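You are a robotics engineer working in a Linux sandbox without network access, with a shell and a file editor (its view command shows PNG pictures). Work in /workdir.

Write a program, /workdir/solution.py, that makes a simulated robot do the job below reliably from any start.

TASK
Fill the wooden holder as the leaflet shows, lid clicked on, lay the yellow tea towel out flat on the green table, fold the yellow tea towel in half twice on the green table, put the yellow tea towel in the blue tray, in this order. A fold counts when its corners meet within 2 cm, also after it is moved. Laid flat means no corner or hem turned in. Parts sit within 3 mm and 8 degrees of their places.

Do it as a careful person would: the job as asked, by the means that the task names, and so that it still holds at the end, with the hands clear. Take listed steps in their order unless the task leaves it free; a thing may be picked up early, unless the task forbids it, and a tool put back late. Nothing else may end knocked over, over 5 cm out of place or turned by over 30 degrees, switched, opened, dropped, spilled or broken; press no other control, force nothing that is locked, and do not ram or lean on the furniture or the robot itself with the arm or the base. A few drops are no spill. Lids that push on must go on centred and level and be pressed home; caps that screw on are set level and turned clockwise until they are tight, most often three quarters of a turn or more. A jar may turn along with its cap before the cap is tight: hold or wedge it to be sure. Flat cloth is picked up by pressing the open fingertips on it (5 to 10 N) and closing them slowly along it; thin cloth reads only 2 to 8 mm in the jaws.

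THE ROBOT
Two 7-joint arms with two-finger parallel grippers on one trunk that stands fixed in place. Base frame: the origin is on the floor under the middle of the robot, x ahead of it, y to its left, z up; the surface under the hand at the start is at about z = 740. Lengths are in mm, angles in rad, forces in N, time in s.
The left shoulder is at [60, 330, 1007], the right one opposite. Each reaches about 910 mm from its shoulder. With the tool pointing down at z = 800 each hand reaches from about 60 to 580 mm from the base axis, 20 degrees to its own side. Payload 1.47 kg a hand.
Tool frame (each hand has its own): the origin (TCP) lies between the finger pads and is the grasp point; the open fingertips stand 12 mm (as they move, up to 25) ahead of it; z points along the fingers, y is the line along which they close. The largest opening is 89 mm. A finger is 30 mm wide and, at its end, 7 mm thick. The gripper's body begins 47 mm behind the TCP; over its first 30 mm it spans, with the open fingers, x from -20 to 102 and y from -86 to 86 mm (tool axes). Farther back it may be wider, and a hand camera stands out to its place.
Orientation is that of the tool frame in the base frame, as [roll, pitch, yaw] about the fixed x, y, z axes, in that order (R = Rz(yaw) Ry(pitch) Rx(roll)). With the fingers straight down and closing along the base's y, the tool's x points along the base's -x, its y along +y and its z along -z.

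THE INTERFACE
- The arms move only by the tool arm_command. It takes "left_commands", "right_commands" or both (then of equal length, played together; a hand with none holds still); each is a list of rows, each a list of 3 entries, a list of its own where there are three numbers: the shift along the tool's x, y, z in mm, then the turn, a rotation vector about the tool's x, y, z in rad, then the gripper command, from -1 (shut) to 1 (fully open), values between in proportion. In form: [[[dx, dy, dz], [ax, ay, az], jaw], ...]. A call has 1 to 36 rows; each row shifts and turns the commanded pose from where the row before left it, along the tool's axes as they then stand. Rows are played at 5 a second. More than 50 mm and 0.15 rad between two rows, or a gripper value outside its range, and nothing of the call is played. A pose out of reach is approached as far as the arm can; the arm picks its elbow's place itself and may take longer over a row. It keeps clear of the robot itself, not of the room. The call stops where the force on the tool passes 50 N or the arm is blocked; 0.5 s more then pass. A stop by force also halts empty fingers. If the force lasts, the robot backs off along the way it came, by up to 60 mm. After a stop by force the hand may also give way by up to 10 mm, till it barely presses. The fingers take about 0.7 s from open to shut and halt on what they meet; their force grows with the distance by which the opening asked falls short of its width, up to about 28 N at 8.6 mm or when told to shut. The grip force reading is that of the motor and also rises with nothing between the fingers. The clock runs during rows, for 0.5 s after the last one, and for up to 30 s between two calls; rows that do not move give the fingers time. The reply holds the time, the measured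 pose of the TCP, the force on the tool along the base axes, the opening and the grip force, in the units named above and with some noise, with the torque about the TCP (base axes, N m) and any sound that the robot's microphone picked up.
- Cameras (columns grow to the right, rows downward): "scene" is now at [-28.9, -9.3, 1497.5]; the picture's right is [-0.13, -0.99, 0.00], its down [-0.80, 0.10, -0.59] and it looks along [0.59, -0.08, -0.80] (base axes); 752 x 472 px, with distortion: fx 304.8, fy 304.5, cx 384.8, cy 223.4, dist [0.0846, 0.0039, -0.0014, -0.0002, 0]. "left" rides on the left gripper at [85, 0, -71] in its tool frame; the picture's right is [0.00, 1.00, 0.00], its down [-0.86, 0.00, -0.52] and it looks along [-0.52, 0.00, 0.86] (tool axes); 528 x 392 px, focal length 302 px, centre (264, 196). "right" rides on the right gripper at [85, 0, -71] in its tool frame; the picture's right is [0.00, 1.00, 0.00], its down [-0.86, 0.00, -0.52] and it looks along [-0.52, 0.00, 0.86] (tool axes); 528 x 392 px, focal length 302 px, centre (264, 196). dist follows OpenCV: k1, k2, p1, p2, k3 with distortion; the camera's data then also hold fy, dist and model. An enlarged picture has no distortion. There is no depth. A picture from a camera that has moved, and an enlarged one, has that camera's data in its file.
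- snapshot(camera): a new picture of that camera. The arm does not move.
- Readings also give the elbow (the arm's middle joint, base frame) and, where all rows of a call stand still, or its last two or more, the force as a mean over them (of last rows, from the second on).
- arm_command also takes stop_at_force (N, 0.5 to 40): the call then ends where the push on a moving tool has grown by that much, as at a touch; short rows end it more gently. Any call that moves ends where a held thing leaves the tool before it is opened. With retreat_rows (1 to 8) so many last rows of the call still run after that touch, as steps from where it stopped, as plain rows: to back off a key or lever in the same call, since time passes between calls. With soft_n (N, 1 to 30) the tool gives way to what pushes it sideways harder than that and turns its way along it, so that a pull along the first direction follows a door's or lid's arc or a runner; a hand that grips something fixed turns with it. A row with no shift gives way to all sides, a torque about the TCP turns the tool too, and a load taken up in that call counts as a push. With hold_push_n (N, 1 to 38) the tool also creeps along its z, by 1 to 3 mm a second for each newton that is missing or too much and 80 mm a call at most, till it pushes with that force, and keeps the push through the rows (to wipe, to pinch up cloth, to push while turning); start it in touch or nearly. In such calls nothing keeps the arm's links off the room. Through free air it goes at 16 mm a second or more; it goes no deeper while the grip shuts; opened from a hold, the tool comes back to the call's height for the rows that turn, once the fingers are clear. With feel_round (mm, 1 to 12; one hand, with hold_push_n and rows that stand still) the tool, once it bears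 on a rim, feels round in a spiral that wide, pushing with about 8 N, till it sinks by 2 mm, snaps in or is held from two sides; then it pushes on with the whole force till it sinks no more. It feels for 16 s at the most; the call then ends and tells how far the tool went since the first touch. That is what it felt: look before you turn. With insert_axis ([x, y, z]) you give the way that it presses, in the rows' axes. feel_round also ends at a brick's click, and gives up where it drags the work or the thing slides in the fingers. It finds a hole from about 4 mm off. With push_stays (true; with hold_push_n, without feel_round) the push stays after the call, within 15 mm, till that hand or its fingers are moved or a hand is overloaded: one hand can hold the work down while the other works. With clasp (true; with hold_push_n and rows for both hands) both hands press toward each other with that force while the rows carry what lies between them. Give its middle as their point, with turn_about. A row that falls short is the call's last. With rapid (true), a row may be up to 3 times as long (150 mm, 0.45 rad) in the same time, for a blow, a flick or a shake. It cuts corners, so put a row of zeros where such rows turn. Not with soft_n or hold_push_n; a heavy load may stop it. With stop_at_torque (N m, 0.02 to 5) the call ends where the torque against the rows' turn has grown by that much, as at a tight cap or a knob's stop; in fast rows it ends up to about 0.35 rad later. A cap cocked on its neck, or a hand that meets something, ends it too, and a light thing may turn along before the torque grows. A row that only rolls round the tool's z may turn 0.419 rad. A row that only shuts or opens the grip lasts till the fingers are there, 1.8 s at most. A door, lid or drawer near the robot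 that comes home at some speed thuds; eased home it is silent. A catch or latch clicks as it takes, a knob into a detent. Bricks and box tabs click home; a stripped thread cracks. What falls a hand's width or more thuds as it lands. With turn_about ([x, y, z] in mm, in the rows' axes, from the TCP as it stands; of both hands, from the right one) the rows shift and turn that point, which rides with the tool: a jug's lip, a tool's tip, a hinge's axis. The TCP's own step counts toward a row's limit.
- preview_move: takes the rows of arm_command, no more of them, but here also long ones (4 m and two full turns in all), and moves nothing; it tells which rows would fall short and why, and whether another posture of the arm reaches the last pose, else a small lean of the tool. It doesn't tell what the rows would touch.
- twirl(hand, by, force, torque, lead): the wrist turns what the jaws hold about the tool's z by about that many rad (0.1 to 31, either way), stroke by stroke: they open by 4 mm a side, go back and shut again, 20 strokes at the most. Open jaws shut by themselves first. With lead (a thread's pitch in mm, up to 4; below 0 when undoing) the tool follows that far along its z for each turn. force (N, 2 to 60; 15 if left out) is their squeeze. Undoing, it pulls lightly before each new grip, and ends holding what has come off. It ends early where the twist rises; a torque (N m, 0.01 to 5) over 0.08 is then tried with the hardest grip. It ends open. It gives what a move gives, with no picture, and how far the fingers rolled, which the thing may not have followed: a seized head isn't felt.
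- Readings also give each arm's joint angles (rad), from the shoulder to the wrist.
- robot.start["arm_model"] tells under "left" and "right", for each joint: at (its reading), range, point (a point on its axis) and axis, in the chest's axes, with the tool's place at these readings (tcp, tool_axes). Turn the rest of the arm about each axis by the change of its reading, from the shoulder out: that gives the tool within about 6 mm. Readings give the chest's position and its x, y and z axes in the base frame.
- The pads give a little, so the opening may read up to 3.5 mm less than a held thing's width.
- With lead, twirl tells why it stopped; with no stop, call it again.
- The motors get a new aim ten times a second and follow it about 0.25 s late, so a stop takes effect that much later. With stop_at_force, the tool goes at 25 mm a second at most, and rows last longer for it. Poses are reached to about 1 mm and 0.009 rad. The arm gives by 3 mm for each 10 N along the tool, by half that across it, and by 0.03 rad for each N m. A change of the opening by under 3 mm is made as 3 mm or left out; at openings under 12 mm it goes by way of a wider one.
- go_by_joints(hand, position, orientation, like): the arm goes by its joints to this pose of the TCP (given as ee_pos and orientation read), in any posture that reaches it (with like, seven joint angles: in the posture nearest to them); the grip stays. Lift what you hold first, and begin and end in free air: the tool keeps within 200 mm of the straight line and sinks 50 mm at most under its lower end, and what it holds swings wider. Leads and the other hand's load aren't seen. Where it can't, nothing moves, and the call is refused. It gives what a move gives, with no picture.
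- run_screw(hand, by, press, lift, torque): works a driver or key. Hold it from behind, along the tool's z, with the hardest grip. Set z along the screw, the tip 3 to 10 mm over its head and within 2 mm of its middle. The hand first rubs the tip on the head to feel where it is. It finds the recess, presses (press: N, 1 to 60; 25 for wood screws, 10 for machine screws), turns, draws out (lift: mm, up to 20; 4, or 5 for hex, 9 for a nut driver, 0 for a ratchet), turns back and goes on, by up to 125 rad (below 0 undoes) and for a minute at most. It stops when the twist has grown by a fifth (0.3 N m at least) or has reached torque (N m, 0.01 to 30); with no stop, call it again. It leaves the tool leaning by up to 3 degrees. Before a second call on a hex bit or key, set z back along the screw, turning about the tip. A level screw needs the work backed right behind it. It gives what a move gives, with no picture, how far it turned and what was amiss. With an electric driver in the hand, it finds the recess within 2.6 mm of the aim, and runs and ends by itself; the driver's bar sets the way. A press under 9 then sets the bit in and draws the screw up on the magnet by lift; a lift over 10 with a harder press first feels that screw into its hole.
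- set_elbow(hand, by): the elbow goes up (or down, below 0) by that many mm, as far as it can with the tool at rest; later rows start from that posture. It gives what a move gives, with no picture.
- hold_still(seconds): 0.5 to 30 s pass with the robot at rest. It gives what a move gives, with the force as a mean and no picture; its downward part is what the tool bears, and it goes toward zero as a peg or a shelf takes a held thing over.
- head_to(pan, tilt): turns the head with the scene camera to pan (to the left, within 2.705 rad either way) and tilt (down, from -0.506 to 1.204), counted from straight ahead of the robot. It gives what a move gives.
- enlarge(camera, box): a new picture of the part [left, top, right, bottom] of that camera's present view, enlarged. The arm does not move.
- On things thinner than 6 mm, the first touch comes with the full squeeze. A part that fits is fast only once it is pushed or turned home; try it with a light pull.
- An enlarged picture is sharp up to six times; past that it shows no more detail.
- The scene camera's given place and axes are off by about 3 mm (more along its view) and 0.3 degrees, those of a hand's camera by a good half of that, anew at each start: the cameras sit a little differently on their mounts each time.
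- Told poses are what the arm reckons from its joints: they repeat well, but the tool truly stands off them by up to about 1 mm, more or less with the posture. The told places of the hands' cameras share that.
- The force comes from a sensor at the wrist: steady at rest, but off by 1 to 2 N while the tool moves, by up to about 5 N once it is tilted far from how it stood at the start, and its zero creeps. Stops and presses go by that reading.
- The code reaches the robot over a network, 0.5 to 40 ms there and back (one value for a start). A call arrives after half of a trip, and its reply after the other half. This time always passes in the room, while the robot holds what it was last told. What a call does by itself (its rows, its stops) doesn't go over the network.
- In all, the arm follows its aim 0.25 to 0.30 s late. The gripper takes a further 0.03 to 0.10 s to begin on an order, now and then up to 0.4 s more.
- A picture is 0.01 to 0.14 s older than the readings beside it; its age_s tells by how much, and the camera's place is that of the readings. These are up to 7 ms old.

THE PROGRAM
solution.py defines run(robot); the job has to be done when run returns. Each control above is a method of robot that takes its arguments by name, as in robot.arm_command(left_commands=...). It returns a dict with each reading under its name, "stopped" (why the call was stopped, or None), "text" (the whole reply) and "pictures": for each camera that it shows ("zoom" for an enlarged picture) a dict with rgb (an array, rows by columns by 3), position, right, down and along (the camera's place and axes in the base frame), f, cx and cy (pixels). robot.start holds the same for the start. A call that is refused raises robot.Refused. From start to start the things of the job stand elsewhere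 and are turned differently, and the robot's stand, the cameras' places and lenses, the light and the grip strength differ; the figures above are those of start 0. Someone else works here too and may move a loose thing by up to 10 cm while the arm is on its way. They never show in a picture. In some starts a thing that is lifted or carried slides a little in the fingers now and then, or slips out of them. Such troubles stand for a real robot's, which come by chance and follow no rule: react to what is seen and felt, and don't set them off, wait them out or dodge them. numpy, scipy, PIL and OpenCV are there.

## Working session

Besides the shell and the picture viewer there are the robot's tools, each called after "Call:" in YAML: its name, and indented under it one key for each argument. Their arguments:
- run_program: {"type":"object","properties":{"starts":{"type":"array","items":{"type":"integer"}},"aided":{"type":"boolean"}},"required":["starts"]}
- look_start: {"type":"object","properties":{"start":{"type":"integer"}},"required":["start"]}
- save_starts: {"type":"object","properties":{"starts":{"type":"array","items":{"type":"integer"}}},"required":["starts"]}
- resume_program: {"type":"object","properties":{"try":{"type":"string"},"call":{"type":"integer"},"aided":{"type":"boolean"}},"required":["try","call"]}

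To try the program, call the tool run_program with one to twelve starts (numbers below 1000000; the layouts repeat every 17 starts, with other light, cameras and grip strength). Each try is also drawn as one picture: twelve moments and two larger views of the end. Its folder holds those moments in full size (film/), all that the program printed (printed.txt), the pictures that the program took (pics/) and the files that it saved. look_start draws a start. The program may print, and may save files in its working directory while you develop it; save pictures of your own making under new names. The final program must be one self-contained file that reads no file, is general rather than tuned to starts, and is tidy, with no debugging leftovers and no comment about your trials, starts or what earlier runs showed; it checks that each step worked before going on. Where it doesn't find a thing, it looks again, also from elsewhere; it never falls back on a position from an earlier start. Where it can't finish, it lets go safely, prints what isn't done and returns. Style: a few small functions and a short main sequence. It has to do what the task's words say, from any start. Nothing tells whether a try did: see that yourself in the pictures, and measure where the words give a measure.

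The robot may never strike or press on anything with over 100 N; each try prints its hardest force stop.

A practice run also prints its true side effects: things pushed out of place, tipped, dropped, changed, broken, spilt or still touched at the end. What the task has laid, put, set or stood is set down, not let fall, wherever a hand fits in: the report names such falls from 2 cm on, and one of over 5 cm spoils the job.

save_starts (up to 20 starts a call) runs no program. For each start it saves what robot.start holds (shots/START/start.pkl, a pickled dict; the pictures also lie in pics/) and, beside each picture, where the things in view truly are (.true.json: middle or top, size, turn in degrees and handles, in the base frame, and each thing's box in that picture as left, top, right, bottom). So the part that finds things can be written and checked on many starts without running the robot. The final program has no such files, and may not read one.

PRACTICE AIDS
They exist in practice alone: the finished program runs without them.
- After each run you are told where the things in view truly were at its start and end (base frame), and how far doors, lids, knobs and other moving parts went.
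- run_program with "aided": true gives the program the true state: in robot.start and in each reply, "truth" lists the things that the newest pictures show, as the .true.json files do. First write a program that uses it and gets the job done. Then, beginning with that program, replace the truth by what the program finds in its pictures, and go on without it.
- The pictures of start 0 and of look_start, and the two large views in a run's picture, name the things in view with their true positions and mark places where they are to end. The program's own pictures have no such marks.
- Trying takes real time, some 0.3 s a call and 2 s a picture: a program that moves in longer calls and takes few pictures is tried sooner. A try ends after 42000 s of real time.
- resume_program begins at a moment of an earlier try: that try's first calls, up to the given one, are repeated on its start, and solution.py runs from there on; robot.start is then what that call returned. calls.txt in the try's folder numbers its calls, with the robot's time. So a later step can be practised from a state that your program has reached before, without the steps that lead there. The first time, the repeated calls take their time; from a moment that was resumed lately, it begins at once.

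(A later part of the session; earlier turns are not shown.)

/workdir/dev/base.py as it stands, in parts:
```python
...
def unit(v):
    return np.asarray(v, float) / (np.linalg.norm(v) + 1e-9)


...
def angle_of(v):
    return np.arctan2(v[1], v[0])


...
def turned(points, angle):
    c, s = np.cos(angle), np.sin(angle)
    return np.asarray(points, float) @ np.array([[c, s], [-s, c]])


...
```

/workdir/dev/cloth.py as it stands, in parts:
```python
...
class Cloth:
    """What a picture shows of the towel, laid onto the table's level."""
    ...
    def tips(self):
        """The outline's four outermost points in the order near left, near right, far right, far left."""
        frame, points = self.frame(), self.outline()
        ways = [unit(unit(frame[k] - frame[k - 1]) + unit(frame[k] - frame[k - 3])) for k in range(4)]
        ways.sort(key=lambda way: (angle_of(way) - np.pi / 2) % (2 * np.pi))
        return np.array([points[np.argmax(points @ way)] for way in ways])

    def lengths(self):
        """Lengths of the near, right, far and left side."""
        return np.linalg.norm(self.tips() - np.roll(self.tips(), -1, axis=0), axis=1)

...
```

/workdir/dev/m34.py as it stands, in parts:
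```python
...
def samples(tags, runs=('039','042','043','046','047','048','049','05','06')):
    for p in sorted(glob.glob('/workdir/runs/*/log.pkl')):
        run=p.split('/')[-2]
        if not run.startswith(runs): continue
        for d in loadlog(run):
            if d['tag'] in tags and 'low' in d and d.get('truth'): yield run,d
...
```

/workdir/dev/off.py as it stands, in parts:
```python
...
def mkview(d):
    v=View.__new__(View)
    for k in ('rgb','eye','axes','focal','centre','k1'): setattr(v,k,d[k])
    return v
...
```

```bash
cd /workdir/dev; cat holder.py
```

```text
# ---------------------------------------------------------------- filling the holder

HAND = "left"
CLEAR = TABLE + 78  # a carried part's underside passes over everything at this height
PECKS = [np.vstack([[0, 0], circle(radius, count)]) - [0.9, 0]  # rounds of tries around a seat, in the hand's axes
         for radius, count in [(1, 4), (1.6, 7), (2.6, 11)]]


def finger_blinds(rig):
    """Solids that hold the two fingers."""
    hand, gap = rig.pose(HAND), rig.width(HAND)
    finger = prism(box(37, 22), -finger_reach(gap) - 2, 40)
    return [placed(hand, finger + [0, side * (gap / 2 + 9), 0]) for side in (-1, 1)]


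def grasp_pose(part, at, turn, pitch):
    """The hand's pose when it holds the part whose underside is at `at`."""
    askew = abs(pitch - at[4:] @ heading(turn))
    tips = placed(at, [0, 0, part.tips + 15 * np.sin(askew) * (part.tips < 10)])
    return tips_at(pose(at, 0, turn, pitch * heading(turn)), tips, part.width)


def room_around(view, part, at, table):
    """A map of how far the table is free around a part."""
    grid = Map(at[:2] - 90, at[:2] + 90, 1.5)
    taken = grid.layer(view, ~colours(view)["green"], TABLE + 15) > 0.5
    taken &= ((grid.xy > table[0] + 15) & (grid.xy < table[1] - 15)).all(-1)
    for solid in solids_of(part):
        own = view.on_plane(view.pixels(placed(at, solid)), TABLE + 15)
        taken &= ~ndimage.binary_dilation(grid.filled(own), iterations=3)
    taken[0, 0] = True
    return grid, ndimage.distance_transform_edt(~taken) * grid.cell


class Filling:
    """Puts the parts into the holder, with the left hand."""

    def __init__(self, rig, table):
        self.rig, self.table = rig, table
        self.filled, self.spots, self.holder = [], {}, None
        self.doubtful = set()  # names of parts that were put in but do not show in their seats
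        self.levels = []  # the table's height as the hand's camera has seen it

    def levelled(self, p):
        return pose(p, np.median(self.levels), p[3])

    def overviews(self):
        """Views of the parts' side of the table: the head's first, then the hand's from several places."""
        rig, (low, high) = self.rig, self.table
        rig.park(HAND)
        area = np.array([[low[0], high[1]], [low[0], high[1] - 700], [low[0] + 480, high[1] - 350]])
        yield rig.close_view("scene", rig.view("scene"), at_height(area, TABLE))
        for ahead, across in [(120, 170), (330, 170), (330, 430), (120, 430), (120, 700)]:
            yield rig.look(HAND, (min(low[0] + ahead, 650), high[1] - across), 260)

    def seat(self, part):
        return pose(placed(self.holder, part.seat), self.holder[2] + part.seat[2], self.holder[3])

    def seated_solids(self):
        return [placed(self.seat(part), solid * [1.1, 1.1, 1]) for part in self.filled for solid in solids_of(part)]

    def is_loose(self, xy):
        inside = (abs(turned(xy - self.holder[:2], -self.holder[3])) < np.array(HOLDER[:2]) / 2).all()
        return not inside and (xy > self.table[0] - 25).all() and (xy < self.table[1] + 25).all()

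    def survey(self, view):
        """Notes where the view shows the parts that are still to go in."""
        grid = Map(self.table[0] + [-25, 350], self.table[1] + [-100, 25], 1.25)
        for part in RINGS + [STAMPS[0], POT, LID]:
            if part.kind == "stamp" or part not in self.filled:
                self.spots[self.key(part)] = [xy for xy in spot_parts(view, grid, part) if self.is_loose(xy)][:6]

    @staticmethod
    def key(part):
        return part.kind if part.kind == "stamp" else part.name

    def find_holder(self):
        """Fixes the holder's pose with the hand's camera, starting where it was seen last."""
        rig, views, guess = self.rig, self.overviews(), self.holder
        while True:
            if guess is not None:
                rig.rise(HAND, TABLE + 160)
                rig.move({HAND: upright(HAND, guess, TABLE + 210)}, step=30, rest=1)
                view = rig.view(HAND)
                found = spot_holder(view, Map(guess[:2] - 260, guess[:2] + 260, 4), self.filled)
                note("holder", guess, found)
                if found is not None:
                    break
            view = next(views, None)
            if view is None:
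                raise Trouble("the holder is nowhere to be seen")
            guess = spot_holder(view, Map(*self.table, 4), self.filled)
            if guess is not None and self.holder is None:
                self.holder = guess
                self.survey(view)
        if self.levels:
            found[3] = self.holder[3] + wrap(found[3] - self.holder[3], np.pi)
        elif np.linalg.norm(self.holder[:2] - found[:2]) < 15:
            rig.scene_error = self.holder[:3] - at_height(found[:2], TABLE)
        self.levels.append(found[2])
        self.holder = self.levelled(found)
        return view

    def inspect(self, xy, parts):
        """Looks at a place from above; gives (part, pose, view) if one of the parts stands there or near."""
        for _ in range(2):
            view = self.rig.look(HAND, xy, 130)
            near = [spot for spot in spot_parts(view, Map(xy - 140, xy + 140, 1.25), parts[0]) if self.is_loose(spot)]
            if not near:
                note("nothing at", xy, parts[0].name)
                return None
            last, xy = xy, min(near, key=lambda spot: np.linalg.norm(spot - xy))
            if np.linalg.norm(xy - last) < 30:
                break
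        close = self.rig.close_view(HAND, view, prism(box(75, 75) + xy, TABLE, TABLE + 50))
        p, share, part = max(((*fit_loose(close, part, xy), part) for part in parts), key=lambda fit: fit[1])
        note("inspect", part.name, p[:4], share)
        if share < (0.75 if part.kind == "stamp" else 0.55):
            return None
        self.levels.append(p[2])
        return part, self.levelled(p), view

    def find(self, parts):
        views = self.overviews()
        while True:
            spots = self.spots.get(self.key(parts[0]), [])
            while spots:
                if found := self.inspect(spots.pop(0), parts):
                    return found
            view = next(views, None)
            if view is None:
                raise Trouble(f"the {parts[0].name} is nowhere to be seen")
            self.survey(view)

    def choose_grasp(self, part, at, grid, room):
        """The hand's pose on the part: with room for the fingers, and in reach here and over the seat."""
        fingers = np.array([[x, side * (part.width / 2 + y)] for x in range(-16, 17, 4) for y in (5, 12, 19)
                            for side in (-1, 1)])
        choices = []
        for twist in np.arange(-2.0, 2.01, 0.1):
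            turn = bearing(HAND, at) + twist
            for pitch in np.arange(0, 0.4, 0.04):
                grasp = grasp_pose(part, raised(at, TABLE - np.median(self.levels)), turn, pitch)
                over = carried(grasp, at, self.goal(part, at, grasp))
                if in_reach(HAND, raised(grasp, 70)) and in_reach(HAND, raised(over, 70)):
                    free = min(grid.value(room, turned(fingers, turn) + at[:2]).min(), 10)
                    choices.append((abs(twist) + abs(over[3] - bearing(HAND, over)) + 12 * pitch - free, grasp))
                    break
        if not choices:
            raise Trouble(f"the {part.name} is out of reach")
        return min(choices, key=lambda choice: choice[0])[1]

    def goal(self, part, held, hand):
        """The pose on its seat that the held part gets to with the wrist least turned."""
        seat = self.seat(part)
        turn = held[3] + bearing(HAND, seat) - hand[3]
        if part.sides:
            turn += wrap(seat[3] - turn, 2 * np.pi / part.sides)
        elif part.kind != "ring":  # the fingers pass between the stamps' stems
            turn += wrap(seat[3] - bearing(HAND, seat), np.pi / 2)
        return pose(seat, seat[2], turn)

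    def holds(self, part):
        return abs(self.rig.width(HAND) - part.width + 1.5) < 4

    def grip(self, part):
        """Shuts the fingers on the part; tells whether they hold it."""
        rig, here = self.rig, self.rig.pose(HAND)
        rig.move({HAND: here}, gap=part.width + 4, rest=1)
        rig.move({HAND: here}, gap=part.width - 10, rest=2)
        if self.holds(part):
            return True
        note("EMPTY", rig.width(HAND))
        self.let_go(part)
        return False

    def let_go(self, part):
        self.rig.move({HAND: self.rig.pose(HAND)}, gap=part.width + 10, rest=2)

    def draw_clear(self, part, at, grid, room):
        """Slides a part that is hemmed in to where there is room, with the shut fingers in it or on it."""
        rig, (low, high) = self.rig, self.table
        way = max(circle(1, 16), key=lambda way: grid.value(room, at[:2] + np.outer([25, 45, 65], way)).sum())
        top = tips_at(upright(HAND, at, TABLE + 70), at_height(at[:2], TABLE + part.height + 8), 0)
        rig.rise(HAND)
        rig.move({HAND: [raised(top, 60), top]}, gap=0, step=15, rest=1)
        rig.move({HAND: raised(top, -part.height - 4)}, step=3, stop_at_force=4)
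        shift = np.clip(at[:2] + 45 * way, low + 40, high - 40) - at[:2]
        rig.move({HAND: rig.pose(HAND) + np.r_[shift, 0, 0, 0, 0]}, step=8, hold_push_n=4)
        rig.move({HAND: raised(rig.pose(HAND), 50)}, step=15)

    def pick(self, part, at, view):
        """Grips the part; gives its pose between the fingers, or None."""
        rig, (grid, room) = self.rig, room_around(view, part, at, self.table)
        grasp = self.choose_grasp(part, at, grid, room)
        above = raised(grasp, part.height - part.tips + 12)
        rig.move({HAND: [raised(grasp, 70), above]}, gap=part.width + 18, step=30, rest=2)
        view = rig.view(HAND)
        seen, share = fit_pose(view, part_edges(view, part), at, [3, 3, 0, 0.1 * bool(part.sides), 0, 0],
                               finger_blinds(rig))
        note("pregrasp", (seen - at)[:4], share, grasp[3:])
        if share < 0.15 or np.linalg.norm(seen[:2] - at[:2]) > (12 if share > 0.7 else 5):
            keep("pregrasp", view, at=at, part=part.name, blinds=finger_blinds(rig))
            return None
        grasp[:2] += seen[:2] - at[:2]
        if rig.move({HAND: grasp}, step=5, stop_at_force=6):
            note("BUMP")
            if part.kind != "stamp":
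                self.draw_clear(part, seen, grid, room)
            return None
        if not self.grip(part):
            return None
        across = heading(grasp[3] + np.pi / 2)
        seen[:2] -= (seen[:2] - rig.pose(HAND)[:2]) @ across * across
        return seen

    def carry(self, held, to, **options):
        """Moves the held part to a pose; gives the pose that it has then."""
        hand = self.rig.pose(HAND)
        self.rig.move({HAND: carried(hand, held, to)}, **options)
        return carried(held, hand, self.rig.pose(HAND))

    def compare(self, part, held):
        """Fits the held part and the holder in one picture; gives the part's pose and whether the holder is there."""
        rig = self.rig
        view, blinds = rig.view(HAND), finger_blinds(rig)
        close = rig.close_view(HAND, view, placed(held, prism(circle(max(part.width, 36) / 2 + 6), 0, part.height)))
        edges, spin = part_edges(close, part), 0.1 * bool(part.sides)
        seen, share = fit_pose(close, edges, held, [2, 2, 0, spin, 0.03, 0.03], blinds)
        slid, better = fit_pose(close, edges, held, [4, 4, 4, 3 * spin, 0.1, 0.1], blinds, (8, 5, 3, 1.5, 0.8))
        note("   free fit", np.r_[(slid - held)[:3] @ frame(rig.pose(HAND)), np.degrees((slid - held)[3:])], better)
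        if better > share + 0.2:
            seen, share = slid, better
        blinds += [placed(seen, solid * [1.15, 1.15, 1]) for solid in solids_of(part)] + self.seated_solids()
        holder, agree = fit_pose(view, holder_edges(view, self.filled), self.levelled(self.holder),
                                 [5, 5, 0, 0.1, 0, 0], blinds, (9, 5, 3, 1.5, 0.8))
        note("compare part", np.r_[(seen - held)[:3] @ frame(rig.pose(HAND)), np.degrees((seen - held)[3:])], round(share, 2),
             "holder", np.r_[(holder - self.holder)[:3], np.degrees((holder - self.holder)[3])], round(agree, 2))
        keep("compare", view, close=vars(close), held=held, seen=seen, holder=holder, guess=self.holder, blinds=blinds,
             part=part.name, hand=rig.pose(HAND), width=rig.width(HAND), filled=[p.name for p in self.filled])
        if agree > 0.45:
            self.holder = holder
        return seen if share > 0.3 else held, agree > 0.45

    def align(self, part, held):
        """Brings the held part over its seat; gives its pose, or None if it has left the fingers."""
        rig = self.rig
        held = self.carry(held, raised(held, CLEAR - held[2]), step=20)
        for _ in range(6):
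            if self.holds(part):
                goal = self.goal(part, held, rig.pose(HAND))
                held = self.carry(held, raised(goal, CLEAR - goal[2]), step=20, rest=2)
            if not self.holds(part):
                return None
            held, there = self.compare(part, held)
            if not there:
                hand = rig.pose(HAND)
                self.find_holder()
                held = carried(held, hand, rig.pose(HAND))
            elif np.linalg.norm((held - self.goal(part, held, rig.pose(HAND)))[[0, 1, 3]] * [1, 1, 60]) < 6:
                return held
        raise Trouble("the holder does not keep its place")

    def insert(self, part, held):
        """Lowers the part into its seat and lets go of it there; tells whether that worked."""
        for pecks in PECKS:
            held = self.align(part, held)
            if held is None:
                return False
            goal = self.goal(part, held, self.rig.pose(HAND))
            held = self.carry(held, raised(goal, held[2] - goal[2]))
            held = self.carry(held, raised(goal, part.depth + 4), step=12, rest=1)
            for offset in turned(pecks, self.rig.pose(HAND)[3]):
                aim = goal + np.r_[offset, 0, 0, 0, 0]
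                held = self.carry(held, raised(aim, part.depth + 3), rest=1)
                held = self.carry(held, raised(aim, -3), step=1.5, stop_at_force=4)
                note("down", offset, (held - goal)[:3], self.rig.force(HAND), self.rig.width(HAND), (self.rig.state["stopped"] or "")[:60])
                if not self.holds(part):
                    return False
                if held[2] - goal[2] < 3:
                    self.let_go(part)
                    return True
                held = self.carry(held, raised(held, goal[2] + part.depth + 3 - held[2]))
        return False

    def put_back(self, part, grasp):
        """Sets a part that is still in the fingers down where it was picked up."""
        if self.holds(part):
            rig, over = self.rig, raised(grasp, CLEAR - TABLE)
            rig.move({HAND: [raised(rig.pose(HAND), max(over[2] - rig.pose(HAND)[2], 0)), over, raised(grasp, 15)]}, step=20)
            rig.move({HAND: raised(grasp, -5)}, step=3, stop_at_force=4)
            self.let_go(part)

    def is_seated(self, part, view):
        """Whether a view from above the holder shows the part in its seat."""
        seat = self.seat(part)
        close = self.rig.close_view(HAND, view, placed(seat, prism(circle(40), 0, part.height)))
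        p, share = fit_pose(close, part_edges(close, part), seat, [3, 3, 3, 0.1 * bool(part.sides), 0.1, 0.1])
        note("seated?", part.name, p - seat, share)
        return share > 0.4 and np.linalg.norm((p - seat)[:3]) < 3.5 and np.linalg.norm((p - seat)[3:]) < 0.13

    def find_fallen(self, part, xy):
        """The pose of a part that has fallen near xy, and how well the pictures agree."""
        rig, others = self.rig, [(done, self.seat(done)) for done in self.filled]
        for reach, height in [(130, 190), (30, 150)]:
            view = rig.look(HAND, xy, height)
            at, share = fit_fallen(view, part, xy, reach, self.holder, others)
            note("fallen", at, share, [t for n, t in TAP.truth.items() if part.name.split()[0] in n])
            keep("fallen", view, at=at, part=part.name, xy=xy, holder=self.holder, filled=[p.name for p in self.filled])
            xy = at[:2]
        close = rig.close_view(HAND, view, prism(box(90, 90) + xy, at[2], at[2] + part.height))
        keep("fallen close", close, at=at, part=part.name)
        return fit_pose(close, part_edges(close, part), at, [4, 4, 6, 0.2 * bool(part.sides), 0.2, 0.2])

    def stand_up(self, part, at, home):
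        """Takes a part that leans or lies on the holder back to its old place; tells whether the fingers got it."""
        rig, turn = self.rig, bearing(HAND, at)
        if np.linalg.norm(at[4:]) > 0.15:
            turn += wrap(angle_of(at[4:]) - turn, np.pi)
        grasp = grasp_pose(part, at, turn, np.clip(at[4:] @ heading(turn), -0.35, 0.8))
        rig.move({HAND: raised(grasp, 70)}, gap=part.width + 18, rest=1)
        rig.move({HAND: raised(grasp, -3)}, step=5, stop_at_force=6)
        if not self.grip(part):
            return False
        held = self.carry(at, raised(at, max(CLEAR + 10 - at[2], 40)), step=20)
        level = pose(home, CLEAR, at[3])
        held = self.carry(self.carry(held, level, step=20), raised(level, TABLE + 25 - CLEAR), step=20)
        self.carry(held, raised(level, TABLE - 5 - CLEAR), step=3, stop_at_force=4)
        self.let_go(part)
        return True

    def recover(self, part, home):
        """Sees where a part has fallen, and stands it up if need be; tells whether it has fallen into its seat."""
        xy = self.rig.pose(HAND)[:2]
        note("SLIPPED", self.rig.width(HAND), xy, self.rig.state["stopped"])
        for aside in [(0, 0), (-60, 0), (-30, -60), (-30, 60)]:
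            if np.linalg.norm(xy - self.seat(part)[:2]) < 60 and self.is_seated(part, self.find_holder()):
                return True
            at, share = self.find_fallen(part, xy + aside)
            note("   fallen close", at, share)
            if share < 0.5:
                continue
            xy = at[:2]
            if np.linalg.norm(at[4:]) < 0.2 and self.is_loose(xy):
                break
            if self.stand_up(part, at, home):
                xy = home[:2]
                break
        self.spots[self.key(part)].insert(0, xy)
        return False

    def click_lid(self):
        """Presses the lid home with the shut fingers."""
        rig = self.rig
        top = raised(self.seat(LID), LID.height)
        for _ in range(3):
            rig.rise(HAND, top[2] + 60)
            above = upright(HAND, top, top[2] + 45, bearing(HAND, top) + np.pi / 2)
            lowest = np.clip(np.linalg.norm(above[4:]) * 150, 0, 6) * unit(above[4:])  # a leaning tip bears on its edge
            above = tips_at(above, top[:3] + [*lowest, 12], 0)
            rig.move({HAND: above}, gap=0, rest=2)
            rig.sounds.clear()
            rig.move({HAND: raised(above, -20)}, step=1.5, stop_at_force=5)
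            note("touch", (rig.pose(HAND) - above)[:3])
            for _ in range(20):
                force = rig.force(HAND)
                if rig.sounds or np.linalg.norm(force) > 43:
                    break
                rig.move({HAND: rig.pose(HAND) + np.r_[0.15 * force[:2], -2.5, 0, 0, 0]}, step=1)
                note("pressed", (rig.pose(HAND) - above)[:3], rig.force(HAND), rig.sounds, rig.state["stopped"])
            rig.move({HAND: raised(rig.pose(HAND), 40)})
            if any("snap" in sound or "click" in sound for sound in rig.sounds):
                return
        raise Trouble("the lid did not click")

    def place(self, parts):
        """Puts one of these parts into the holder."""
        for _ in range(8):
            part, at, view = self.find(parts)
            held = self.pick(part, at, view)
            if held is None:
                self.spots[self.key(part)].insert(0, at[:2])
                continue
            grasp = self.rig.pose(HAND)
            try:
                seated = self.insert(part, held)
            finally:
                self.put_back(part, grasp)
            if seated or self.recover(part, at):
                self.filled.append(part)
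                return
        raise Trouble(f"the {part.name} is not in the holder")

    def fill(self):
        self.find_holder()
        for parts in [[ring] for ring in RINGS] + [STAMPS] * 4 + [[POT], [LID]]:
            self.place([part for part in parts if part not in self.filled])
        self.click_lid()
        self.check()

    def check(self):
        """Makes sure that the parts which show from above are in their seats."""
        view = self.find_holder()
        keep("filled", view, holder=self.holder)
        for part in STAMPS + [RINGS[-1], LID]:
            seat = self.seat(part)
            p, share = fit_pose(view, part_edges(view, part), seat, [3, 3, 0, 0.1 * bool(part.sides), 0, 0], slack=0.4)
            note("check", part.name, p - seat, share)
            if share < 0.45 or np.linalg.norm((p - seat)[:2]) > 3.5:
                self.doubtful.add(part.name)
```

```bash
cd /workdir/dev; cat fit.py parts.py
```

```text
# ---------------------------------------------------------------- fitting shapes to pictures

def circle(radius, count=40):
    return radius * heading(np.arange(count) * 2 * np.pi / count).T


def box(length, width):
    return np.array([[1, 1], [-1, 1], [-1, -1], [1, -1]]) * [length / 2, width / 2]


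def prism(outline, low, high):
    return np.vstack([at_height(outline, low), at_height(outline, high)])


def along_sides(corners, spacing):
    """Points along a closed polygon, and the direction of the side at each."""
    points, ways = [], []
    for a, b in zip(corners, np.roll(corners, -1, axis=0)):
        count = max(1, int(np.linalg.norm(b - a) / spacing))
        points += [a + (b - a) * (k + 0.5) / count for k in range(count)]
        ways += [unit(b - a)] * count
    return np.array(points), np.array(ways)


def covered(view, points, solids, margin):
    """Which points lie, in the picture, within margin pixels of one of the convex solids."""
    hulls = [cv2.convexHull(view.pixels(solid).astype(np.float32)) for solid in solids]
    return np.array([any(cv2.pointPolygonTest(hull, (float(u), float(v)), True) > -margin for hull in hulls)
                     for u, v in view.pixels(points)], bool)


def silhouette(view, p, solids):
    """Points and directions along the outline of convex solids at pose p, in their own frame."""
    points, ways = [], []
    for k, solid in enumerate(solids):
        order = cv2.convexHull(view.pixels(placed(p, solid)).astype(np.float32), clockwise=True, returnPoints=False)
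        on, way = along_sides(solid[order[:, 0]], 1.5)
        free = ~covered(view, placed(p, on), [placed(p, other) for other in solids[:k] + solids[k + 1:]], 3)
        points.append(on[free])
        ways.append(way[free])
    return np.vstack(points), np.vstack(ways)


def sample(image, pixels):
    """The image at the pixels; NaN outside of it."""
    pixels = np.asarray(pixels, np.float32)
    flat = pixels.reshape(-1, pixels.shape[-2], 2)
    values = cv2.remap(np.float32(image), flat[..., 0], flat[..., 1], cv2.INTER_LINEAR, borderValue=(np.nan,) * 4)
    return values.reshape(pixels.shape[:-1] + image.shape[2:])


def find_edges(view, image, points, ways, reach):
    """Near each point, the pixel where the image drops most from the left of the way to its right."""
    pixels = view.pixels(points)
    tangent = view.pixels(points + ways * 0.1) - pixels
    normal = tangent[:, ::-1] * [-1, 1] / (np.linalg.norm(tangent, axis=1, keepdims=True) + 1e-9)
    span = reach * view.focal[0] / np.linalg.norm(points.mean(0) - view.eye) + 1.5
    offsets = np.arange(-span - 1, span + 1.01, 0.25)
    profile = sample(image, pixels[:, None] + offsets[:, None] * normal[:, None])
    drop = np.nan_to_num(profile[:, :-8] - profile[:, 8:])
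    best = (drop * (1 - 0.4 * (offsets[4:-4] / span) ** 2)).argmax(1)
    around = np.clip(best[:, None] + np.arange(-6, 7), 0, drop.shape[1] - 1)
    peak = np.take_along_axis(drop, around, 1)
    weight = np.maximum(peak - 0.6 * peak[:, 6:7], 0) + 1e-9
    shift = (weight * offsets[4:-4][around]).sum(1) / weight.sum(1)
    return pixels + shift[:, None] * normal, normal, peak[:, 6], np.isfinite(profile).all(1)


def fit_pose(view, edges, guess, leeway, blinds=(), reaches=(5, 3, 1.5, 0.8), slack=0.2):
    """Shifts a model till its edges lie on the picture's; gives its pose and the share of edges that agree.

    edges(p) lists (image, points, directions); leeway is how far each of the six numbers may be off.
    """
    p, free = guess.copy(), np.array(leeway) > 0
    scale = view.focal[0] / np.linalg.norm(guess[:3] - view.eye)
    for reach in reaches:
        found = []
        for image, points, ways in edges(p):
            pixels, normals, strength, inside = find_edges(view, image, placed(p, points), ways @ frame(p).T, reach)
            seen = inside & ~covered(view, placed(p, points), blinds, 0)
            found.append(np.column_stack([points, pixels, normals, strength])[seen])
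        found = np.vstack(found)
        clear = found[found[:, 7] > 4]
        if len(clear) < 12:
            return guess, 0.0

        def misses(values):
            p[free] = values
            return ((view.pixels(placed(p, clear[:, :3])) - clear[:, 3:5]) * clear[:, 5:7]).sum(1) / scale

        def cost(values):
            soft = misses(values) / (0.2 * reach)
            soft = np.sign(soft) * np.sqrt(np.log1p(soft ** 2))
            return np.concatenate([soft, (values - guess[free]) / np.array(leeway)[free]])

        off = misses(least_squares(cost, p[free], x_scale=np.array(leeway)[free], max_nfev=15).x)
    return p, (abs(off) < slack + 0.4 / scale).sum() / len(found)


def channel(view, weights):
    return cv2.GaussianBlur(view.rgb.astype(np.float32) @ np.float32(weights), (0, 0), 0.8)


# ---------------------------------------------------------------- maps of the table

TABLE_TINT = np.float32([-0.32, -0.21])
TABLE_THICKNESS = 35.0


def tints(view):
    """Each pixel's red and blue against its green, on a log scale, with the camera's colour cast taken out."""
    logs = np.log(cv2.GaussianBlur(view.rgb.astype(np.float32), (0, 0), 0.7) + 6)
    tint = logs[..., [0, 2]] - logs[..., [1]]
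    table = (abs(tint - TABLE_TINT) < 0.16).all(-1)
    if table.mean() > 0.05:
        tint += TABLE_TINT - np.median(tint[table], axis=0)
    return tint[..., 0], tint[..., 1]


def colours(view):
    """Masks of the picture by kind of colour."""
    red, blue = tints(view)
    return {"green": (red < -0.14) & (blue < 0.05), "red": red > 0.55, "blue": (red < -0.15) & (blue > 0.15),
            "warm": (red > 0) & (red < 0.5) & (blue < -0.22), "reddish": red > 0.05,
            "pink": (red > 0.17) & (blue > -0.25), "pale": (red > -0.14) & (red < 0.2) & (blue > -0.25),
            "yellow": (red > -0.05) & (red < 0.45) & (blue + red < -0.33)}


class Map:
    """A grid over the table: rows run along x, columns along y."""

    def __init__(self, low, high, cell):
        self.low, self.cell = np.array(low, float), cell
        self.shape = tuple(np.ceil((np.array(high) - self.low) / cell).astype(int))
        self.xy = self.low + cell * np.indices(self.shape).transpose(1, 2, 0)

    def layer(self, view, image, z):
        """The image laid onto the level z; 0 where the picture does not reach."""
        return np.nan_to_num(sample(image, view.pixels(at_height(self.xy, z))))

    def value(self, layer, points):
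        cells = (np.asarray(points) - self.low) / self.cell
        return ndimage.map_coordinates(np.float32(layer), np.moveaxis(cells, -1, 0), order=1, mode="nearest")

    def filled(self, outline):
        cells = (cv2.convexHull(np.float32(outline))[:, 0] - self.low) / self.cell
        return cv2.fillConvexPoly(np.zeros(self.shape, np.uint8), np.int32(cells[:, ::-1].round()), 1) > 0

    def mean_in(self, layer, inside, radius):
        """At each cell, the mean of the layer over the offsets for which inside(offsets) holds."""
        n = int(radius / self.cell) + 1
        kernel = np.float32(inside(self.cell * (np.indices((2 * n + 1,) * 2).transpose(1, 2, 0) - n)))
        return cv2.filter2D(layer, -1, kernel / kernel.sum(), borderType=cv2.BORDER_CONSTANT)

    def ring_mean(self, layer, inner, outer):
        return self.mean_in(layer, lambda d: (np.hypot(*d.T).T >= inner) & (np.hypot(*d.T).T <= outer), outer)

    def peaks(self, score, least, apart):
        """Places of the local maxima, best first."""
        places, score = [], score.copy()
        while score.max() > least:
            places.append(self.xy[np.unravel_index(score.argmax(), self.shape)])
            score[np.linalg.norm(self.xy - places[-1], axis=-1) < apart] = least
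        return places


def largest_patch(mask):
    labels, count = ndimage.label(mask)
    return labels == 1 + np.bincount(labels.ravel(), minlength=2)[1:].argmax() if count else mask


def find_table(view):
    """The lowest and the highest corner of the green table top."""
    grid = Map((150, -950), (1350, 850), 3)
    green = largest_patch(ndimage.binary_opening(grid.layer(view, colours(view)["green"], TABLE) > 0.5, iterations=3))
    top = grid.xy[green]
    if len(top) < 20000:
        return None
    fronts = grid.xy[green.argmax(0), 0, 0][green.any(0)]
    near = top[top[:, 0] < np.median(fronts) + 250]
    apron = TABLE_THICKNESS * (np.median(fronts) - view.eye[0]) / (view.eye[2] - TABLE + TABLE_THICKNESS)
    return (np.array([np.percentile(fronts, 30) + apron + 5, np.percentile(near[:, 1], 0.3)]),
            np.array([np.percentile(top[:, 0], 99.5), np.percentile(near[:, 1], 99.7)]))


# ---------------------------------------------------------------- the holder and its parts

@dataclass(frozen=True, eq=False)
class Part:
    name: str
    kind: str
    width: float    # where it is gripped
    height: float
    tips: float     # how far above its underside the fingertips hold it
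    seat: tuple     # its underside's place in the holder's frame
    depth: float    # how far it sinks into or over its seat
    foot: np.ndarray = None
    sides: int = 0  # turns that look alike; 0 if it is round


HOLDER = (241.4, 101.2, 18.0)
RINGS = [Part(name + " ring", "ring", 58 - 9 * k, 16, 9 if k else 5, (-78, 0, 18 + 10 * k), 10)
         for k, name in enumerate(["large", "medium", "small", "tiny"])]
STAMPS = [Part(name + " stamp", "stamp", 14, 50, 27, seat, 8, foot, sides) for name, seat, foot, sides in [
    ("round", (-18, -25, 10), circle(12), 0), ("square", (-18, 25, 10), box(22, 22), 4),
    ("triangular", (34, -27, 10), turned(circle(17, 3), np.pi / 2), 3), ("oblong", (34, 25, 10), box(32, 16), 2)]]
POT = Part("dye pot", "pot", 40, 30, 14, (87, 0, 10), 8, circle(20))
CONE = np.vstack([prism(circle(27), 18, 28), at_height(circle(14), 58)]) + RINGS[0].seat * np.array([1, 1, 0])
LID = Part("lid", "lid", 40, 13, 3, (87, 0, 34), 6)


def solids_of(part):
    if part.kind == "stamp":
        return [prism(part.foot, 0, 12.6), np.vstack([prism(circle(7), 12.6, 48), at_height(circle(5), 50)])]
    if part.kind == "pot":
        return [prism(circle(20), 0, 23.3), prism(circle(16), 23.3, 30)]
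    return [np.vstack([prism(circle(part.width / 2), 0, part.height - 1),
                       at_height(circle(part.width / 2 - (part.kind == "lid")), part.height)])]


def rim(outline, z):
    return along_sides(at_height(outline, z), 2)


def part_edges(view, part):
    """The edges that fit_pose lays on a picture of this part."""
    if part.kind == "ring":
        bright, radius = channel(view, [0, 0, 1]), part.width / 2
        return lambda p: [(bright, *rim(circle(radius), 16)), (bright, *rim(circle(radius - 1.6)[::-1], 16))]
    if part.kind == "pot":
        red, bright = channel(view, [1, -1, 0]), channel(view, [0, 0, 1])
        return lambda p: [(red, *rim(circle(13.5), 30)), (bright, *silhouette(view, p, solids_of(part)))]
    tint = channel(view, [0, -1, 1] if part.kind == "lid" else [1, -1.6, 0])
    return lambda p: [(tint, *silhouette(view, p, solids_of(part)))]


def holder_edges(view, filled):
    """The board's outline and the rims of the holes that are still empty."""
    tint, bright, holes = 80 * tints(view)[0], channel(view, [1, 0, 0]), []
    for part in STAMPS + [POT]:
        if part not in filled:
            points, ways = rim(part.foot[::-1] + part.seat[:2], HOLDER[2])
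            holes.append((bright, points + np.cross([0, 0, 1], ways), ways))

    def edges(p):
        points, ways = silhouette(view, p, [prism(box(*HOLDER[:2]), 2, HOLDER[2])])
        straight = (abs(points[:, :2]) < np.array(HOLDER[:2]) / 2 - 10).any(1)
        straight &= ~covered(view, placed(p, points), [placed(p, CONE)], 3)
        return [(tint, points[straight], ways[straight])] + holes

    return edges


def spot_parts(view, grid, part):
    """Places on the table where the picture suggests a part of this kind, best first."""
    colour = colours(view)
    if part.kind == "stamp":
        stem = np.mean([grid.layer(view, colour["red"], TABLE + z) for z in range(3, 50, 5)], axis=0)
        above = grid.layer(view, colour["red"], TABLE + 50)
        return grid.peaks(grid.ring_mean(stem, 0, 6) - 0.3 * grid.ring_mean(above, 9, 12), 0.68, 20)
    z, radius = TABLE + part.height, part.width / 2
    if part.kind == "ring":
        bright = grid.layer(view, view.rgb.min(2), z)
        ridge = np.clip(ndimage.white_tophat(bright, 5) / 20, 0, 1)
        score = grid.ring_mean(ridge, radius - 2, radius + 0.3) - grid.ring_mean(ridge, radius - 7, radius - 4)
        return grid.peaks(score * grid.ring_mean(grid.layer(view, colour["green"], z), 0, radius - 4), 0.3, 20)
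    if part.kind == "pot":
        red, pale = grid.layer(view, colour["pink"], z), grid.layer(view, colour["pale"], z)
        return grid.peaks(grid.ring_mean(red, 0, 12) * grid.ring_mean(pale, 14.5, 17), 0.4, 20)
    blue, green = grid.layer(view, colour["blue"], z), grid.layer(view, colour["green"], z)
    return grid.peaks(grid.ring_mean(blue, 0, 18) * grid.ring_mean(green, 26, 32), 0.35, 30)


def fit_loose(view, part, xy):
    """Pose of the part if it stands near xy, and how well the picture agrees."""
    guess = pose(xy, TABLE, 0)
    if part.kind == "stamp":
        tint, red = channel(view, [1, -1.6, 0]), colours(view)["reddish"]
        knob = [np.vstack([prism(circle(7), 30, 48), at_height(circle(5), 50)])]
        guess = fit_pose(view, lambda p: [(tint, *silhouette(view, p, knob))], guess, [3, 3, 0, 0, 0, 0])[0]

        def overlap(p):
            mask = np.zeros(red.shape, np.uint8)
            cv2.fillConvexPoly(mask, cv2.convexHull(np.int32(view.pixels(placed(p, solids_of(part)[0])))), 1)
            return red[mask > 0].sum()

        turns = np.arange(0, 2 * np.pi / part.sides, 0.1) if part.sides else [0]
        guess = max((pose(guess, TABLE, turn) for turn in turns), key=overlap)
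    slack = 0.6 if part.kind == "ring" else 0.2  # blur widens a thin, bright rim
    return fit_pose(view, part_edges(view, part), guess, [3, 3, 1.5, 0.2 * bool(part.sides), 0, 0], slack=slack)


def stencil(view, part, p):
    """The pixels where the part shows its colour at this pose."""
    shape = np.zeros(view.rgb.shape[:2], np.uint8)
    if part.kind == "ring":
        top = at_height(circle(part.width / 2 - 0.8), part.height)
        return cv2.polylines(shape, [np.int32(view.pixels(placed(p, top)).round())], True, 1, 2)
    for solid in solids_of(part):
        cv2.fillConvexPoly(shape, cv2.convexHull(np.int32(view.pixels(placed(p, solid)).round())), 1)
    return shape


def fit_fallen(view, part, xy, reach, holder, others):
    """Pose of a part that may lean or lie on the holder within reach of xy, and how well the picture agrees."""
    colour, spread = colours(view), np.ones((9, 9), np.uint8)
    ridge = np.clip(ndimage.white_tophat(view.rgb.min(2), 5) / 20, 0, 1) * (1 - 0.5 * colour["warm"])
    sign = np.float32({"ring": ridge, "stamp": colour["red"], "lid": colour["blue"],
                       "pot": colour["pale"] | colour["pink"]}[part.kind])
    for other, p in others:
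        sign[cv2.dilate(stencil(view, other, p), spread[:7, :7]) > 0] = 0
    cells = np.indices(sign.shape)[::-1].transpose(1, 2, 0)
    near = np.linalg.norm(view.on_plane(cells, TABLE + 20) - xy, axis=-1) < reach
    board = holder[:2] + turned(box(*HOLDER[:2]), holder[3])

    def best_place(tilt, way, z, around):
        p = pose(around, 0, way, tilt * heading(way))
        points = np.vstack(solids_of(part)) @ frame(p).T
        foot = points[points[:, 2] < points[:, 2].min() + 1].mean(0)
        p[2] = TABLE + z - foot[2]
        on_board = np.zeros(sign.shape, np.uint8)
        cv2.fillConvexPoly(on_board, np.int32(view.pixels(at_height(board - foot[:2], p[2]))), 1)
        shape = cv2.getRectSubPix(stencil(view, part, p), (161, 161), view.pixels(p[:3]).round().tolist())
        band = cv2.dilate(shape, spread) - shape
        score = cv2.filter2D(sign, -1, shape / (shape.sum() + 1) - band / (band.sum() + 1)) * (near & (on_board == (z > 0)))
        p[:2] = view.on_plane(np.unravel_index(score.argmax(), score.shape)[::-1], p[2])
        return score.max(), p

    def merit(fit):
        shape = stencil(view, part, fit[0])
        return fit[1] * (sign * shape).sum() / (shape.sum() + 1) * (1 - 0.2 * np.linalg.norm(fit[0][4:]))

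    lies = product([0, 0.2, 0.4, 0.6, 0.9] + [1.5] * (part.kind != "ring"), np.arange(0, 6.2, np.pi / 6), [0, 18, 40])
    guesses = [best_place(*lie, best_place(*lie, xy)[1]) for lie in lies if lie[0] or not lie[1]]
    edges, leeway = part_edges(view, part), [5, 5, 8, 0.5 * bool(part.sides), 0.2, 0.2]
    best = sorted(guesses, key=lambda guess: -guess[0])[:12]
    return max((fit_pose(view, edges, p, leeway, (), (3, 2, 1.5, 0.8)) for _, p in best), key=merit)


def spot_holder(view, grid, filled):
    """The holder's pose from a picture that shows all of it, or None."""
    colour = colours(view)
    green = grid.layer(view, colour["green"], TABLE + 14)
    wood = grid.layer(view, (colour["warm"] | colour["red"]) & ~colour["yellow"], TABLE + 14)
    turns = np.radians(np.arange(0, 180, 5))

    def beyond(offsets, turn):
        return (abs(turned(offsets, -turn)) - np.array(HOLDER[:2]) / 2).max(-1)

    scores = np.array([grid.mean_in(wood - green, lambda d: beyond(d, turn) < 0, 135)
                       + grid.mean_in(green - wood, lambda d: abs(beyond(d, turn) - 10) < 6, 155) for turn in turns])
    for xy in grid.peaks(scores.max(0), 0.7, 60)[:3]:
        turn = turns[np.argmax([grid.value(score, [xy])[0] for score in scores])]
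        guess = fit_pose(view, holder_edges(view, STAMPS + [POT]), pose(xy, TABLE, turn), [5, 5, 0, 0.1, 0, 0],
                         reaches=(12, 8, 5))[0]
        fits = [fit_pose(view, holder_edges(view, filled), guess + [0, 0, 0, flip, 0, 0], [5, 5, 3, 0.1, 0, 0])
                for flip in (0, np.pi)]
        p, share = max(fits, key=lambda fit: fit[1])
        if share > 0.5 and abs(p[2] - TABLE) < 20:
            return p
    return None
```

```bash
cd /workdir/dev; cat m37.py; python3 m37.py fold2 2>&1 | tail -40; cat edit.py; cat m18.py
```

```text
from m34 import *
for run,d in samples([sys.argv[1]],tuple(sys.argv[2:]) or ('039','042','043')):
    v=mkview(d); c=Cloth(v,d['low'],d['high']); D=gaps(d); C=np.array(d['truth']['own_corners'],float)
    T=c.tips(); k=np.linalg.norm(T-C.mean(0)[:2],axis=1).argmin()
    if k>1: continue
    u=unit(T[3-k]-T[k]); w=unit(T[1-k]-T[k])   # inward across (toward the crease), inward along
    order=np.argsort(C[:,2]); R=C[order]
    print(run,d['n'],'LR'[k],'gap %2.0f'%D.max(),' '.join(f"[{j}: {(r[:2]-T[k])@u:4.0f} {(r[:2]-T[k])@w:4.0f} z{r[2]-740:.0f}]" for j,r in zip(order,R)), c.lengths().round())
039_start85 540 L gap 33 [2:    1   -3 z1] [0:   32  -13 z3] [1:   17   -7 z3] [3:   29   -8 z3] [224. 158. 222. 181.]
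039_start88 448 L gap 14 [1:   13   -4 z1] [2:    3   -2 z3] [3:    1   -1 z5] [0:    2   -3 z9] [228. 160. 226. 166.]
039_start92 375 R gap 16 [0:   -3    4 z1] [3:   11   -3 z1] [1:   -2    1 z2] [2:    2   -1 z4] [222. 167. 225. 159.]
039_start97 609 L gap 15 [1:   10   -3 z1] [2:   -2   -1 z4] [3:   -4    1 z6] [0:    1   -3 z9] [222. 162. 211. 149.]
042_start102 608 L gap 41 [0:   38  -10 z1] [2:   -1   -1 z1] [3:   33   -7 z6] [1:   32  -12 z8] [216. 157. 211. 196.]
042_start104 344 L gap  9 [3:    6   -6 z1] [0:   -1   -3 z2] [1:   -3   -4 z3] [2:    0   -2 z5] [224. 161. 224. 165.]
042_start106 437 L gap 43 [0:   36  -23 z1] [1:    2   -3 z1] [2:   40  -19 z1] [3:   32  -17 z5] [206. 156. 221. 196.]
042_start108 538 R gap 35 [3:   32  -15 z1] [0:    1   -1 z4] [1:   29  -17 z8] [2:   30  -19 z9] [212. 189. 226. 156.]
042_start108 667 R gap 21 [2:    2   -1 z1] [1:   22   -6 z3] [3:   17   -9 z5] [0:   17  -11 z10] [220. 180. 226. 140.]
042_start110 380 L gap 17 [0:   -3   -1 z1] [3:   13   -7 z1] [1:   -1   -5 z4] [2:    1   -3 z6] [226. 163. 211. 167.]
042_start112 366 R gap 16 [1:  -11   12 z1] [2:   -0    1 z1] [0:  -13    2 z2] [3:   -8   -1 z5] [228. 164. 228. 140.]
042_start112 646 R gap 18 [0:   -7   -2 z1] [3:    7   -4 z1] [1:   -9    4 z3] [2:   -8   -1 z4] [221. 166. 224. 158.]
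042_start114 421 L gap 30 [0:    8   -5 z2] [3:    2   -0 z3] [2:   -3   -2 z7] [1:   22   -8 z23] [223. 143. 222. 168.]
042_start115 635 R gap 13 [3:   13   -2 z1] [0:    0   -1 z2] [1:    1   -2 z4] [2:    6   -3 z5] [222. 152. 228. 158.]
042_start117 518 R gap 40 [3:   -0   27 z1] [0:   11   -2 z3] [1:    4    0 z3] [2:   24   -4 z5] [221. 169. 215. 164.]
042_start118 513 L gap 30 [0:   27   -8 z1] [2:   -2    0 z1] [3:   25   -3 z2] [1:   15   -5 z4] [220. 146. 216. 182.]
043_start104 43 L gap 10 [3:    8   -5 z1] [0:   -1   -3 z2] [1:   -2   -4 z3] [2:    2   -2 z5] [226. 160. 222. 167.]
def sub(f, a, b, n=1):
    s=open(f).read(); assert s.count(a)>=1, (f, a[:60]); open(f,'w').write(s.replace(a,b,n))
def between(f, a, b, new):
    s=open(f).read(); i=s.index(a); j=s.index(b,i) if b else len(s); open(f,'w').write(s[:i]+new+s[j:])
import sys,re,glob,collections
pre=sys.argv[1]
for run in sorted(glob.glob(f'/workdir/runs/{pre}*')):
    out=[]
    for l in open(run+'/notes.txt'):
        m=re.match(r'\[(\d+) (\d+)s\] +(\S+) ?(.*)',l)
        if not m: continue
        n,t,k,r=m.groups(); w=r.split()
        if k in('OBSERVE','FOLD1','FOLD2','TRAY'): out.append(f'| {n}{"" if k[0]=="O" else " "+k} a{w[1]}')
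        elif k=='HOLD': out.append(('Z' if w[1]=='same' else 'B' if w[0]=='hem' else 'L')+w[2].strip('-'))
        elif k=='PINCHED' and w[4]!='ok': out.append('EMPTY')
        elif k=='stretched': out.append('%d/%d'%(float(w[0]),float(w[1])))
        elif k=='STAGE': out.append('STAGE'+w[0])
        elif k=='released': out.append('LAST')
        elif k=='PART1': out.append(f'holder {t}s')
        elif k in('LOST','NOT','stopped','TROUBLE','ASTRAY','SLIPPED'): out.append(k+(w[0] if k=='NOT' else '')+n)
    print(run[-7:],' '.join(out))
```

```bash
cd /workdir/dev; cat m34.py; cat > m38.py <<'EOF'
from m34 import *
# fold 1: offset of the top layer's corners from the bottom layer's (toward crease, to the left)
rows=[]
for run,d in samples(['fold1'],tuple(sys.argv[1:]) or ('039','042','043')):
    v=mkview(d); c=Cloth(v,d['low'],d['high']); C=np.array(d['truth']['own_corners'],float)
    T=c.tips(); u=unit(T[2]+T[3]-T[0]-T[1]); w=turned(u,np.pi/2)
    o=np.argsort(C[:,:2]@w); out=[]
    for pair in (o[2:],o[:2]):
        P=C[pair]; P=P[np.argsort(P[:,2])]; dd=(P[1]-P[0])[:2]; out+= [dd@u,dd@w,P[1,2]-P[0,2]]
    print(run,d['n'],'turn %5.2f'%angle_of(u),'left top-bottom (%4.0f %4.0f dz%2.0f) right (%4.0f %4.0f dz%2.0f)'%tuple(out),c.lengths().round())
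    rows.append(out)
print(np.median(rows,0))
EOF
python3 m38.py
```

```text
from m13 import *
import glob, os
# folded observations with their true corner gaps
def samples(tags, runs=('039','042','043','046','047','048','049','05','06')):
    for p in sorted(glob.glob('/workdir/runs/*/log.pkl')):
        run=p.split('/')[-2]
        if not run.startswith(runs): continue
        for d in loadlog(run):
            if d['tag'] in tags and 'low' in d and d.get('truth'): yield run,d
def gaps(d):
    C=np.array(d['truth']['own_corners'],float); D=np.linalg.norm(C[:,None]-C,axis=-1)
    return D
if __name__=='__main__':
    ims=[]
    for run,d in samples([sys.argv[1]]):
        v=mkview(d); c=Cloth(v,d['low'],d['high']); g=c.grid; D=gaps(d)
        if sys.argv[1]=='fold1' and c.area<55000: continue
        gap=np.sort(D,1)[:,1].max() if sys.argv[1]=='fold1' else D.max()
        im=np.uint8(np.nan_to_num(sample(v.rgb,v.pixels(at_height(g.xy,741)))))[...,::-1].copy()
        def px(p): return tuple(int(x) for x in ((np.array(p[:2])-g.low)/g.cell)[::-1].round())
        for p in d['truth']['own_corners']: cv2.circle(im,px(p),2,(0,0,0),-1)
        im=im[::-1,::-1].copy(); cv2.putText(im,f"{run[1:3]}.{run[9:]}:{d['n']} {gap:.0f}",(3,20),0,.7,(255,255,255),2); ims.append(im)
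        print(run,d['n'],round(gap),c.lengths().round(),[round(float(c.corner_near(t).quality),2) for t in c.tips()])
    sheet(ims,int(sys.argv[2]),k=float(sys.argv[3]))
039_start100 607 turn  0.26 left top-bottom (  41   28 dz 0) right (  -3   29 dz 0) [313. 226. 316. 253.]
039_start100 683 turn  0.24 left top-bottom (  40   22 dz 0) right (   1   18 dz 0) [311. 222. 316. 253.]
039_start85 508 turn -0.25 left top-bottom (  -2    6 dz 1) right (  -1    8 dz 1) [321. 223. 304. 227.]
039_start88 416 turn -0.22 left top-bottom (  -3   -5 dz 4) right (   1   -2 dz 6) [317. 227. 316. 226.]
039_start89 495 turn -0.21 left top-bottom (  16   19 dz 0) right (  -8   22 dz 4) [334. 231. 314. 218.]
039_start92 343 turn  0.20 left top-bottom (   1    1 dz 2) right (  -2    1 dz 2) [312. 227. 313. 226.]
039_start97 577 turn -0.21 left top-bottom (  -4   -5 dz 1) right (   3   -3 dz 1) [314. 225. 308. 230.]
042_start102 578 turn -0.20 left top-bottom (  -2    6 dz11) right (  -4    6 dz 2) [324. 230. 313. 218.]
042_start104 314 turn -0.20 left top-bottom (  -2   -0 dz 2) right (   2    1 dz 2) [315. 232. 315. 230.]
042_start106 407 turn -0.18 left top-bottom (   1   -4 dz 8) right (  14   -4 dz 2) [314. 228. 306. 226.]
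042_start108 508 turn  0.16 left top-bottom (  -2    2 dz 2) right (  -1    3 dz 3) [319. 228. 315. 222.]
042_start108 637 turn  0.19 left top-bottom (  -2   -1 dz 6) right (  -2    4 dz 1) [316. 229. 316. 225.]
042_start110 350 turn -0.20 left top-bottom (   4    4 dz 2) right (   6   -4 dz 1) [314. 229. 313. 230.]
042_start112 336 turn  0.19 left top-bottom (  -2   -4 dz 2) right (  -1   -3 dz 2) [316. 225. 312. 229.]
042_start112 616 turn  0.18 left top-bottom (  -4    3 dz 2) right (   1    4 dz 3) [317. 222. 312. 227.]
042_start114 391 turn -0.20 left top-bottom (  -3    6 dz 1) right (   1   16 dz16) [322. 228. 310. 226.]
042_start115 605 turn  0.19 left top-bottom (  -0   -2 dz 2) right (  -0    5 dz 2) [316. 222. 316. 224.]
042_start117 488 turn  0.11 left top-bottom (  -1  -20 dz 2) right (  14   49 dz 2) [315. 231. 310. 224.]
042_start118 483 turn -0.25 left top-bottom (  -3    3 dz 2) right (  -1    6 dz 1) [319. 231. 304. 223.]
043_start104 3 turn -0.19 left top-bottom (  -1    1 dz 2) right (   3    1 dz 2) [315. 228. 315. 228.]
[-1.7   1.54  2.    0.35  3.73  2.  ]
```

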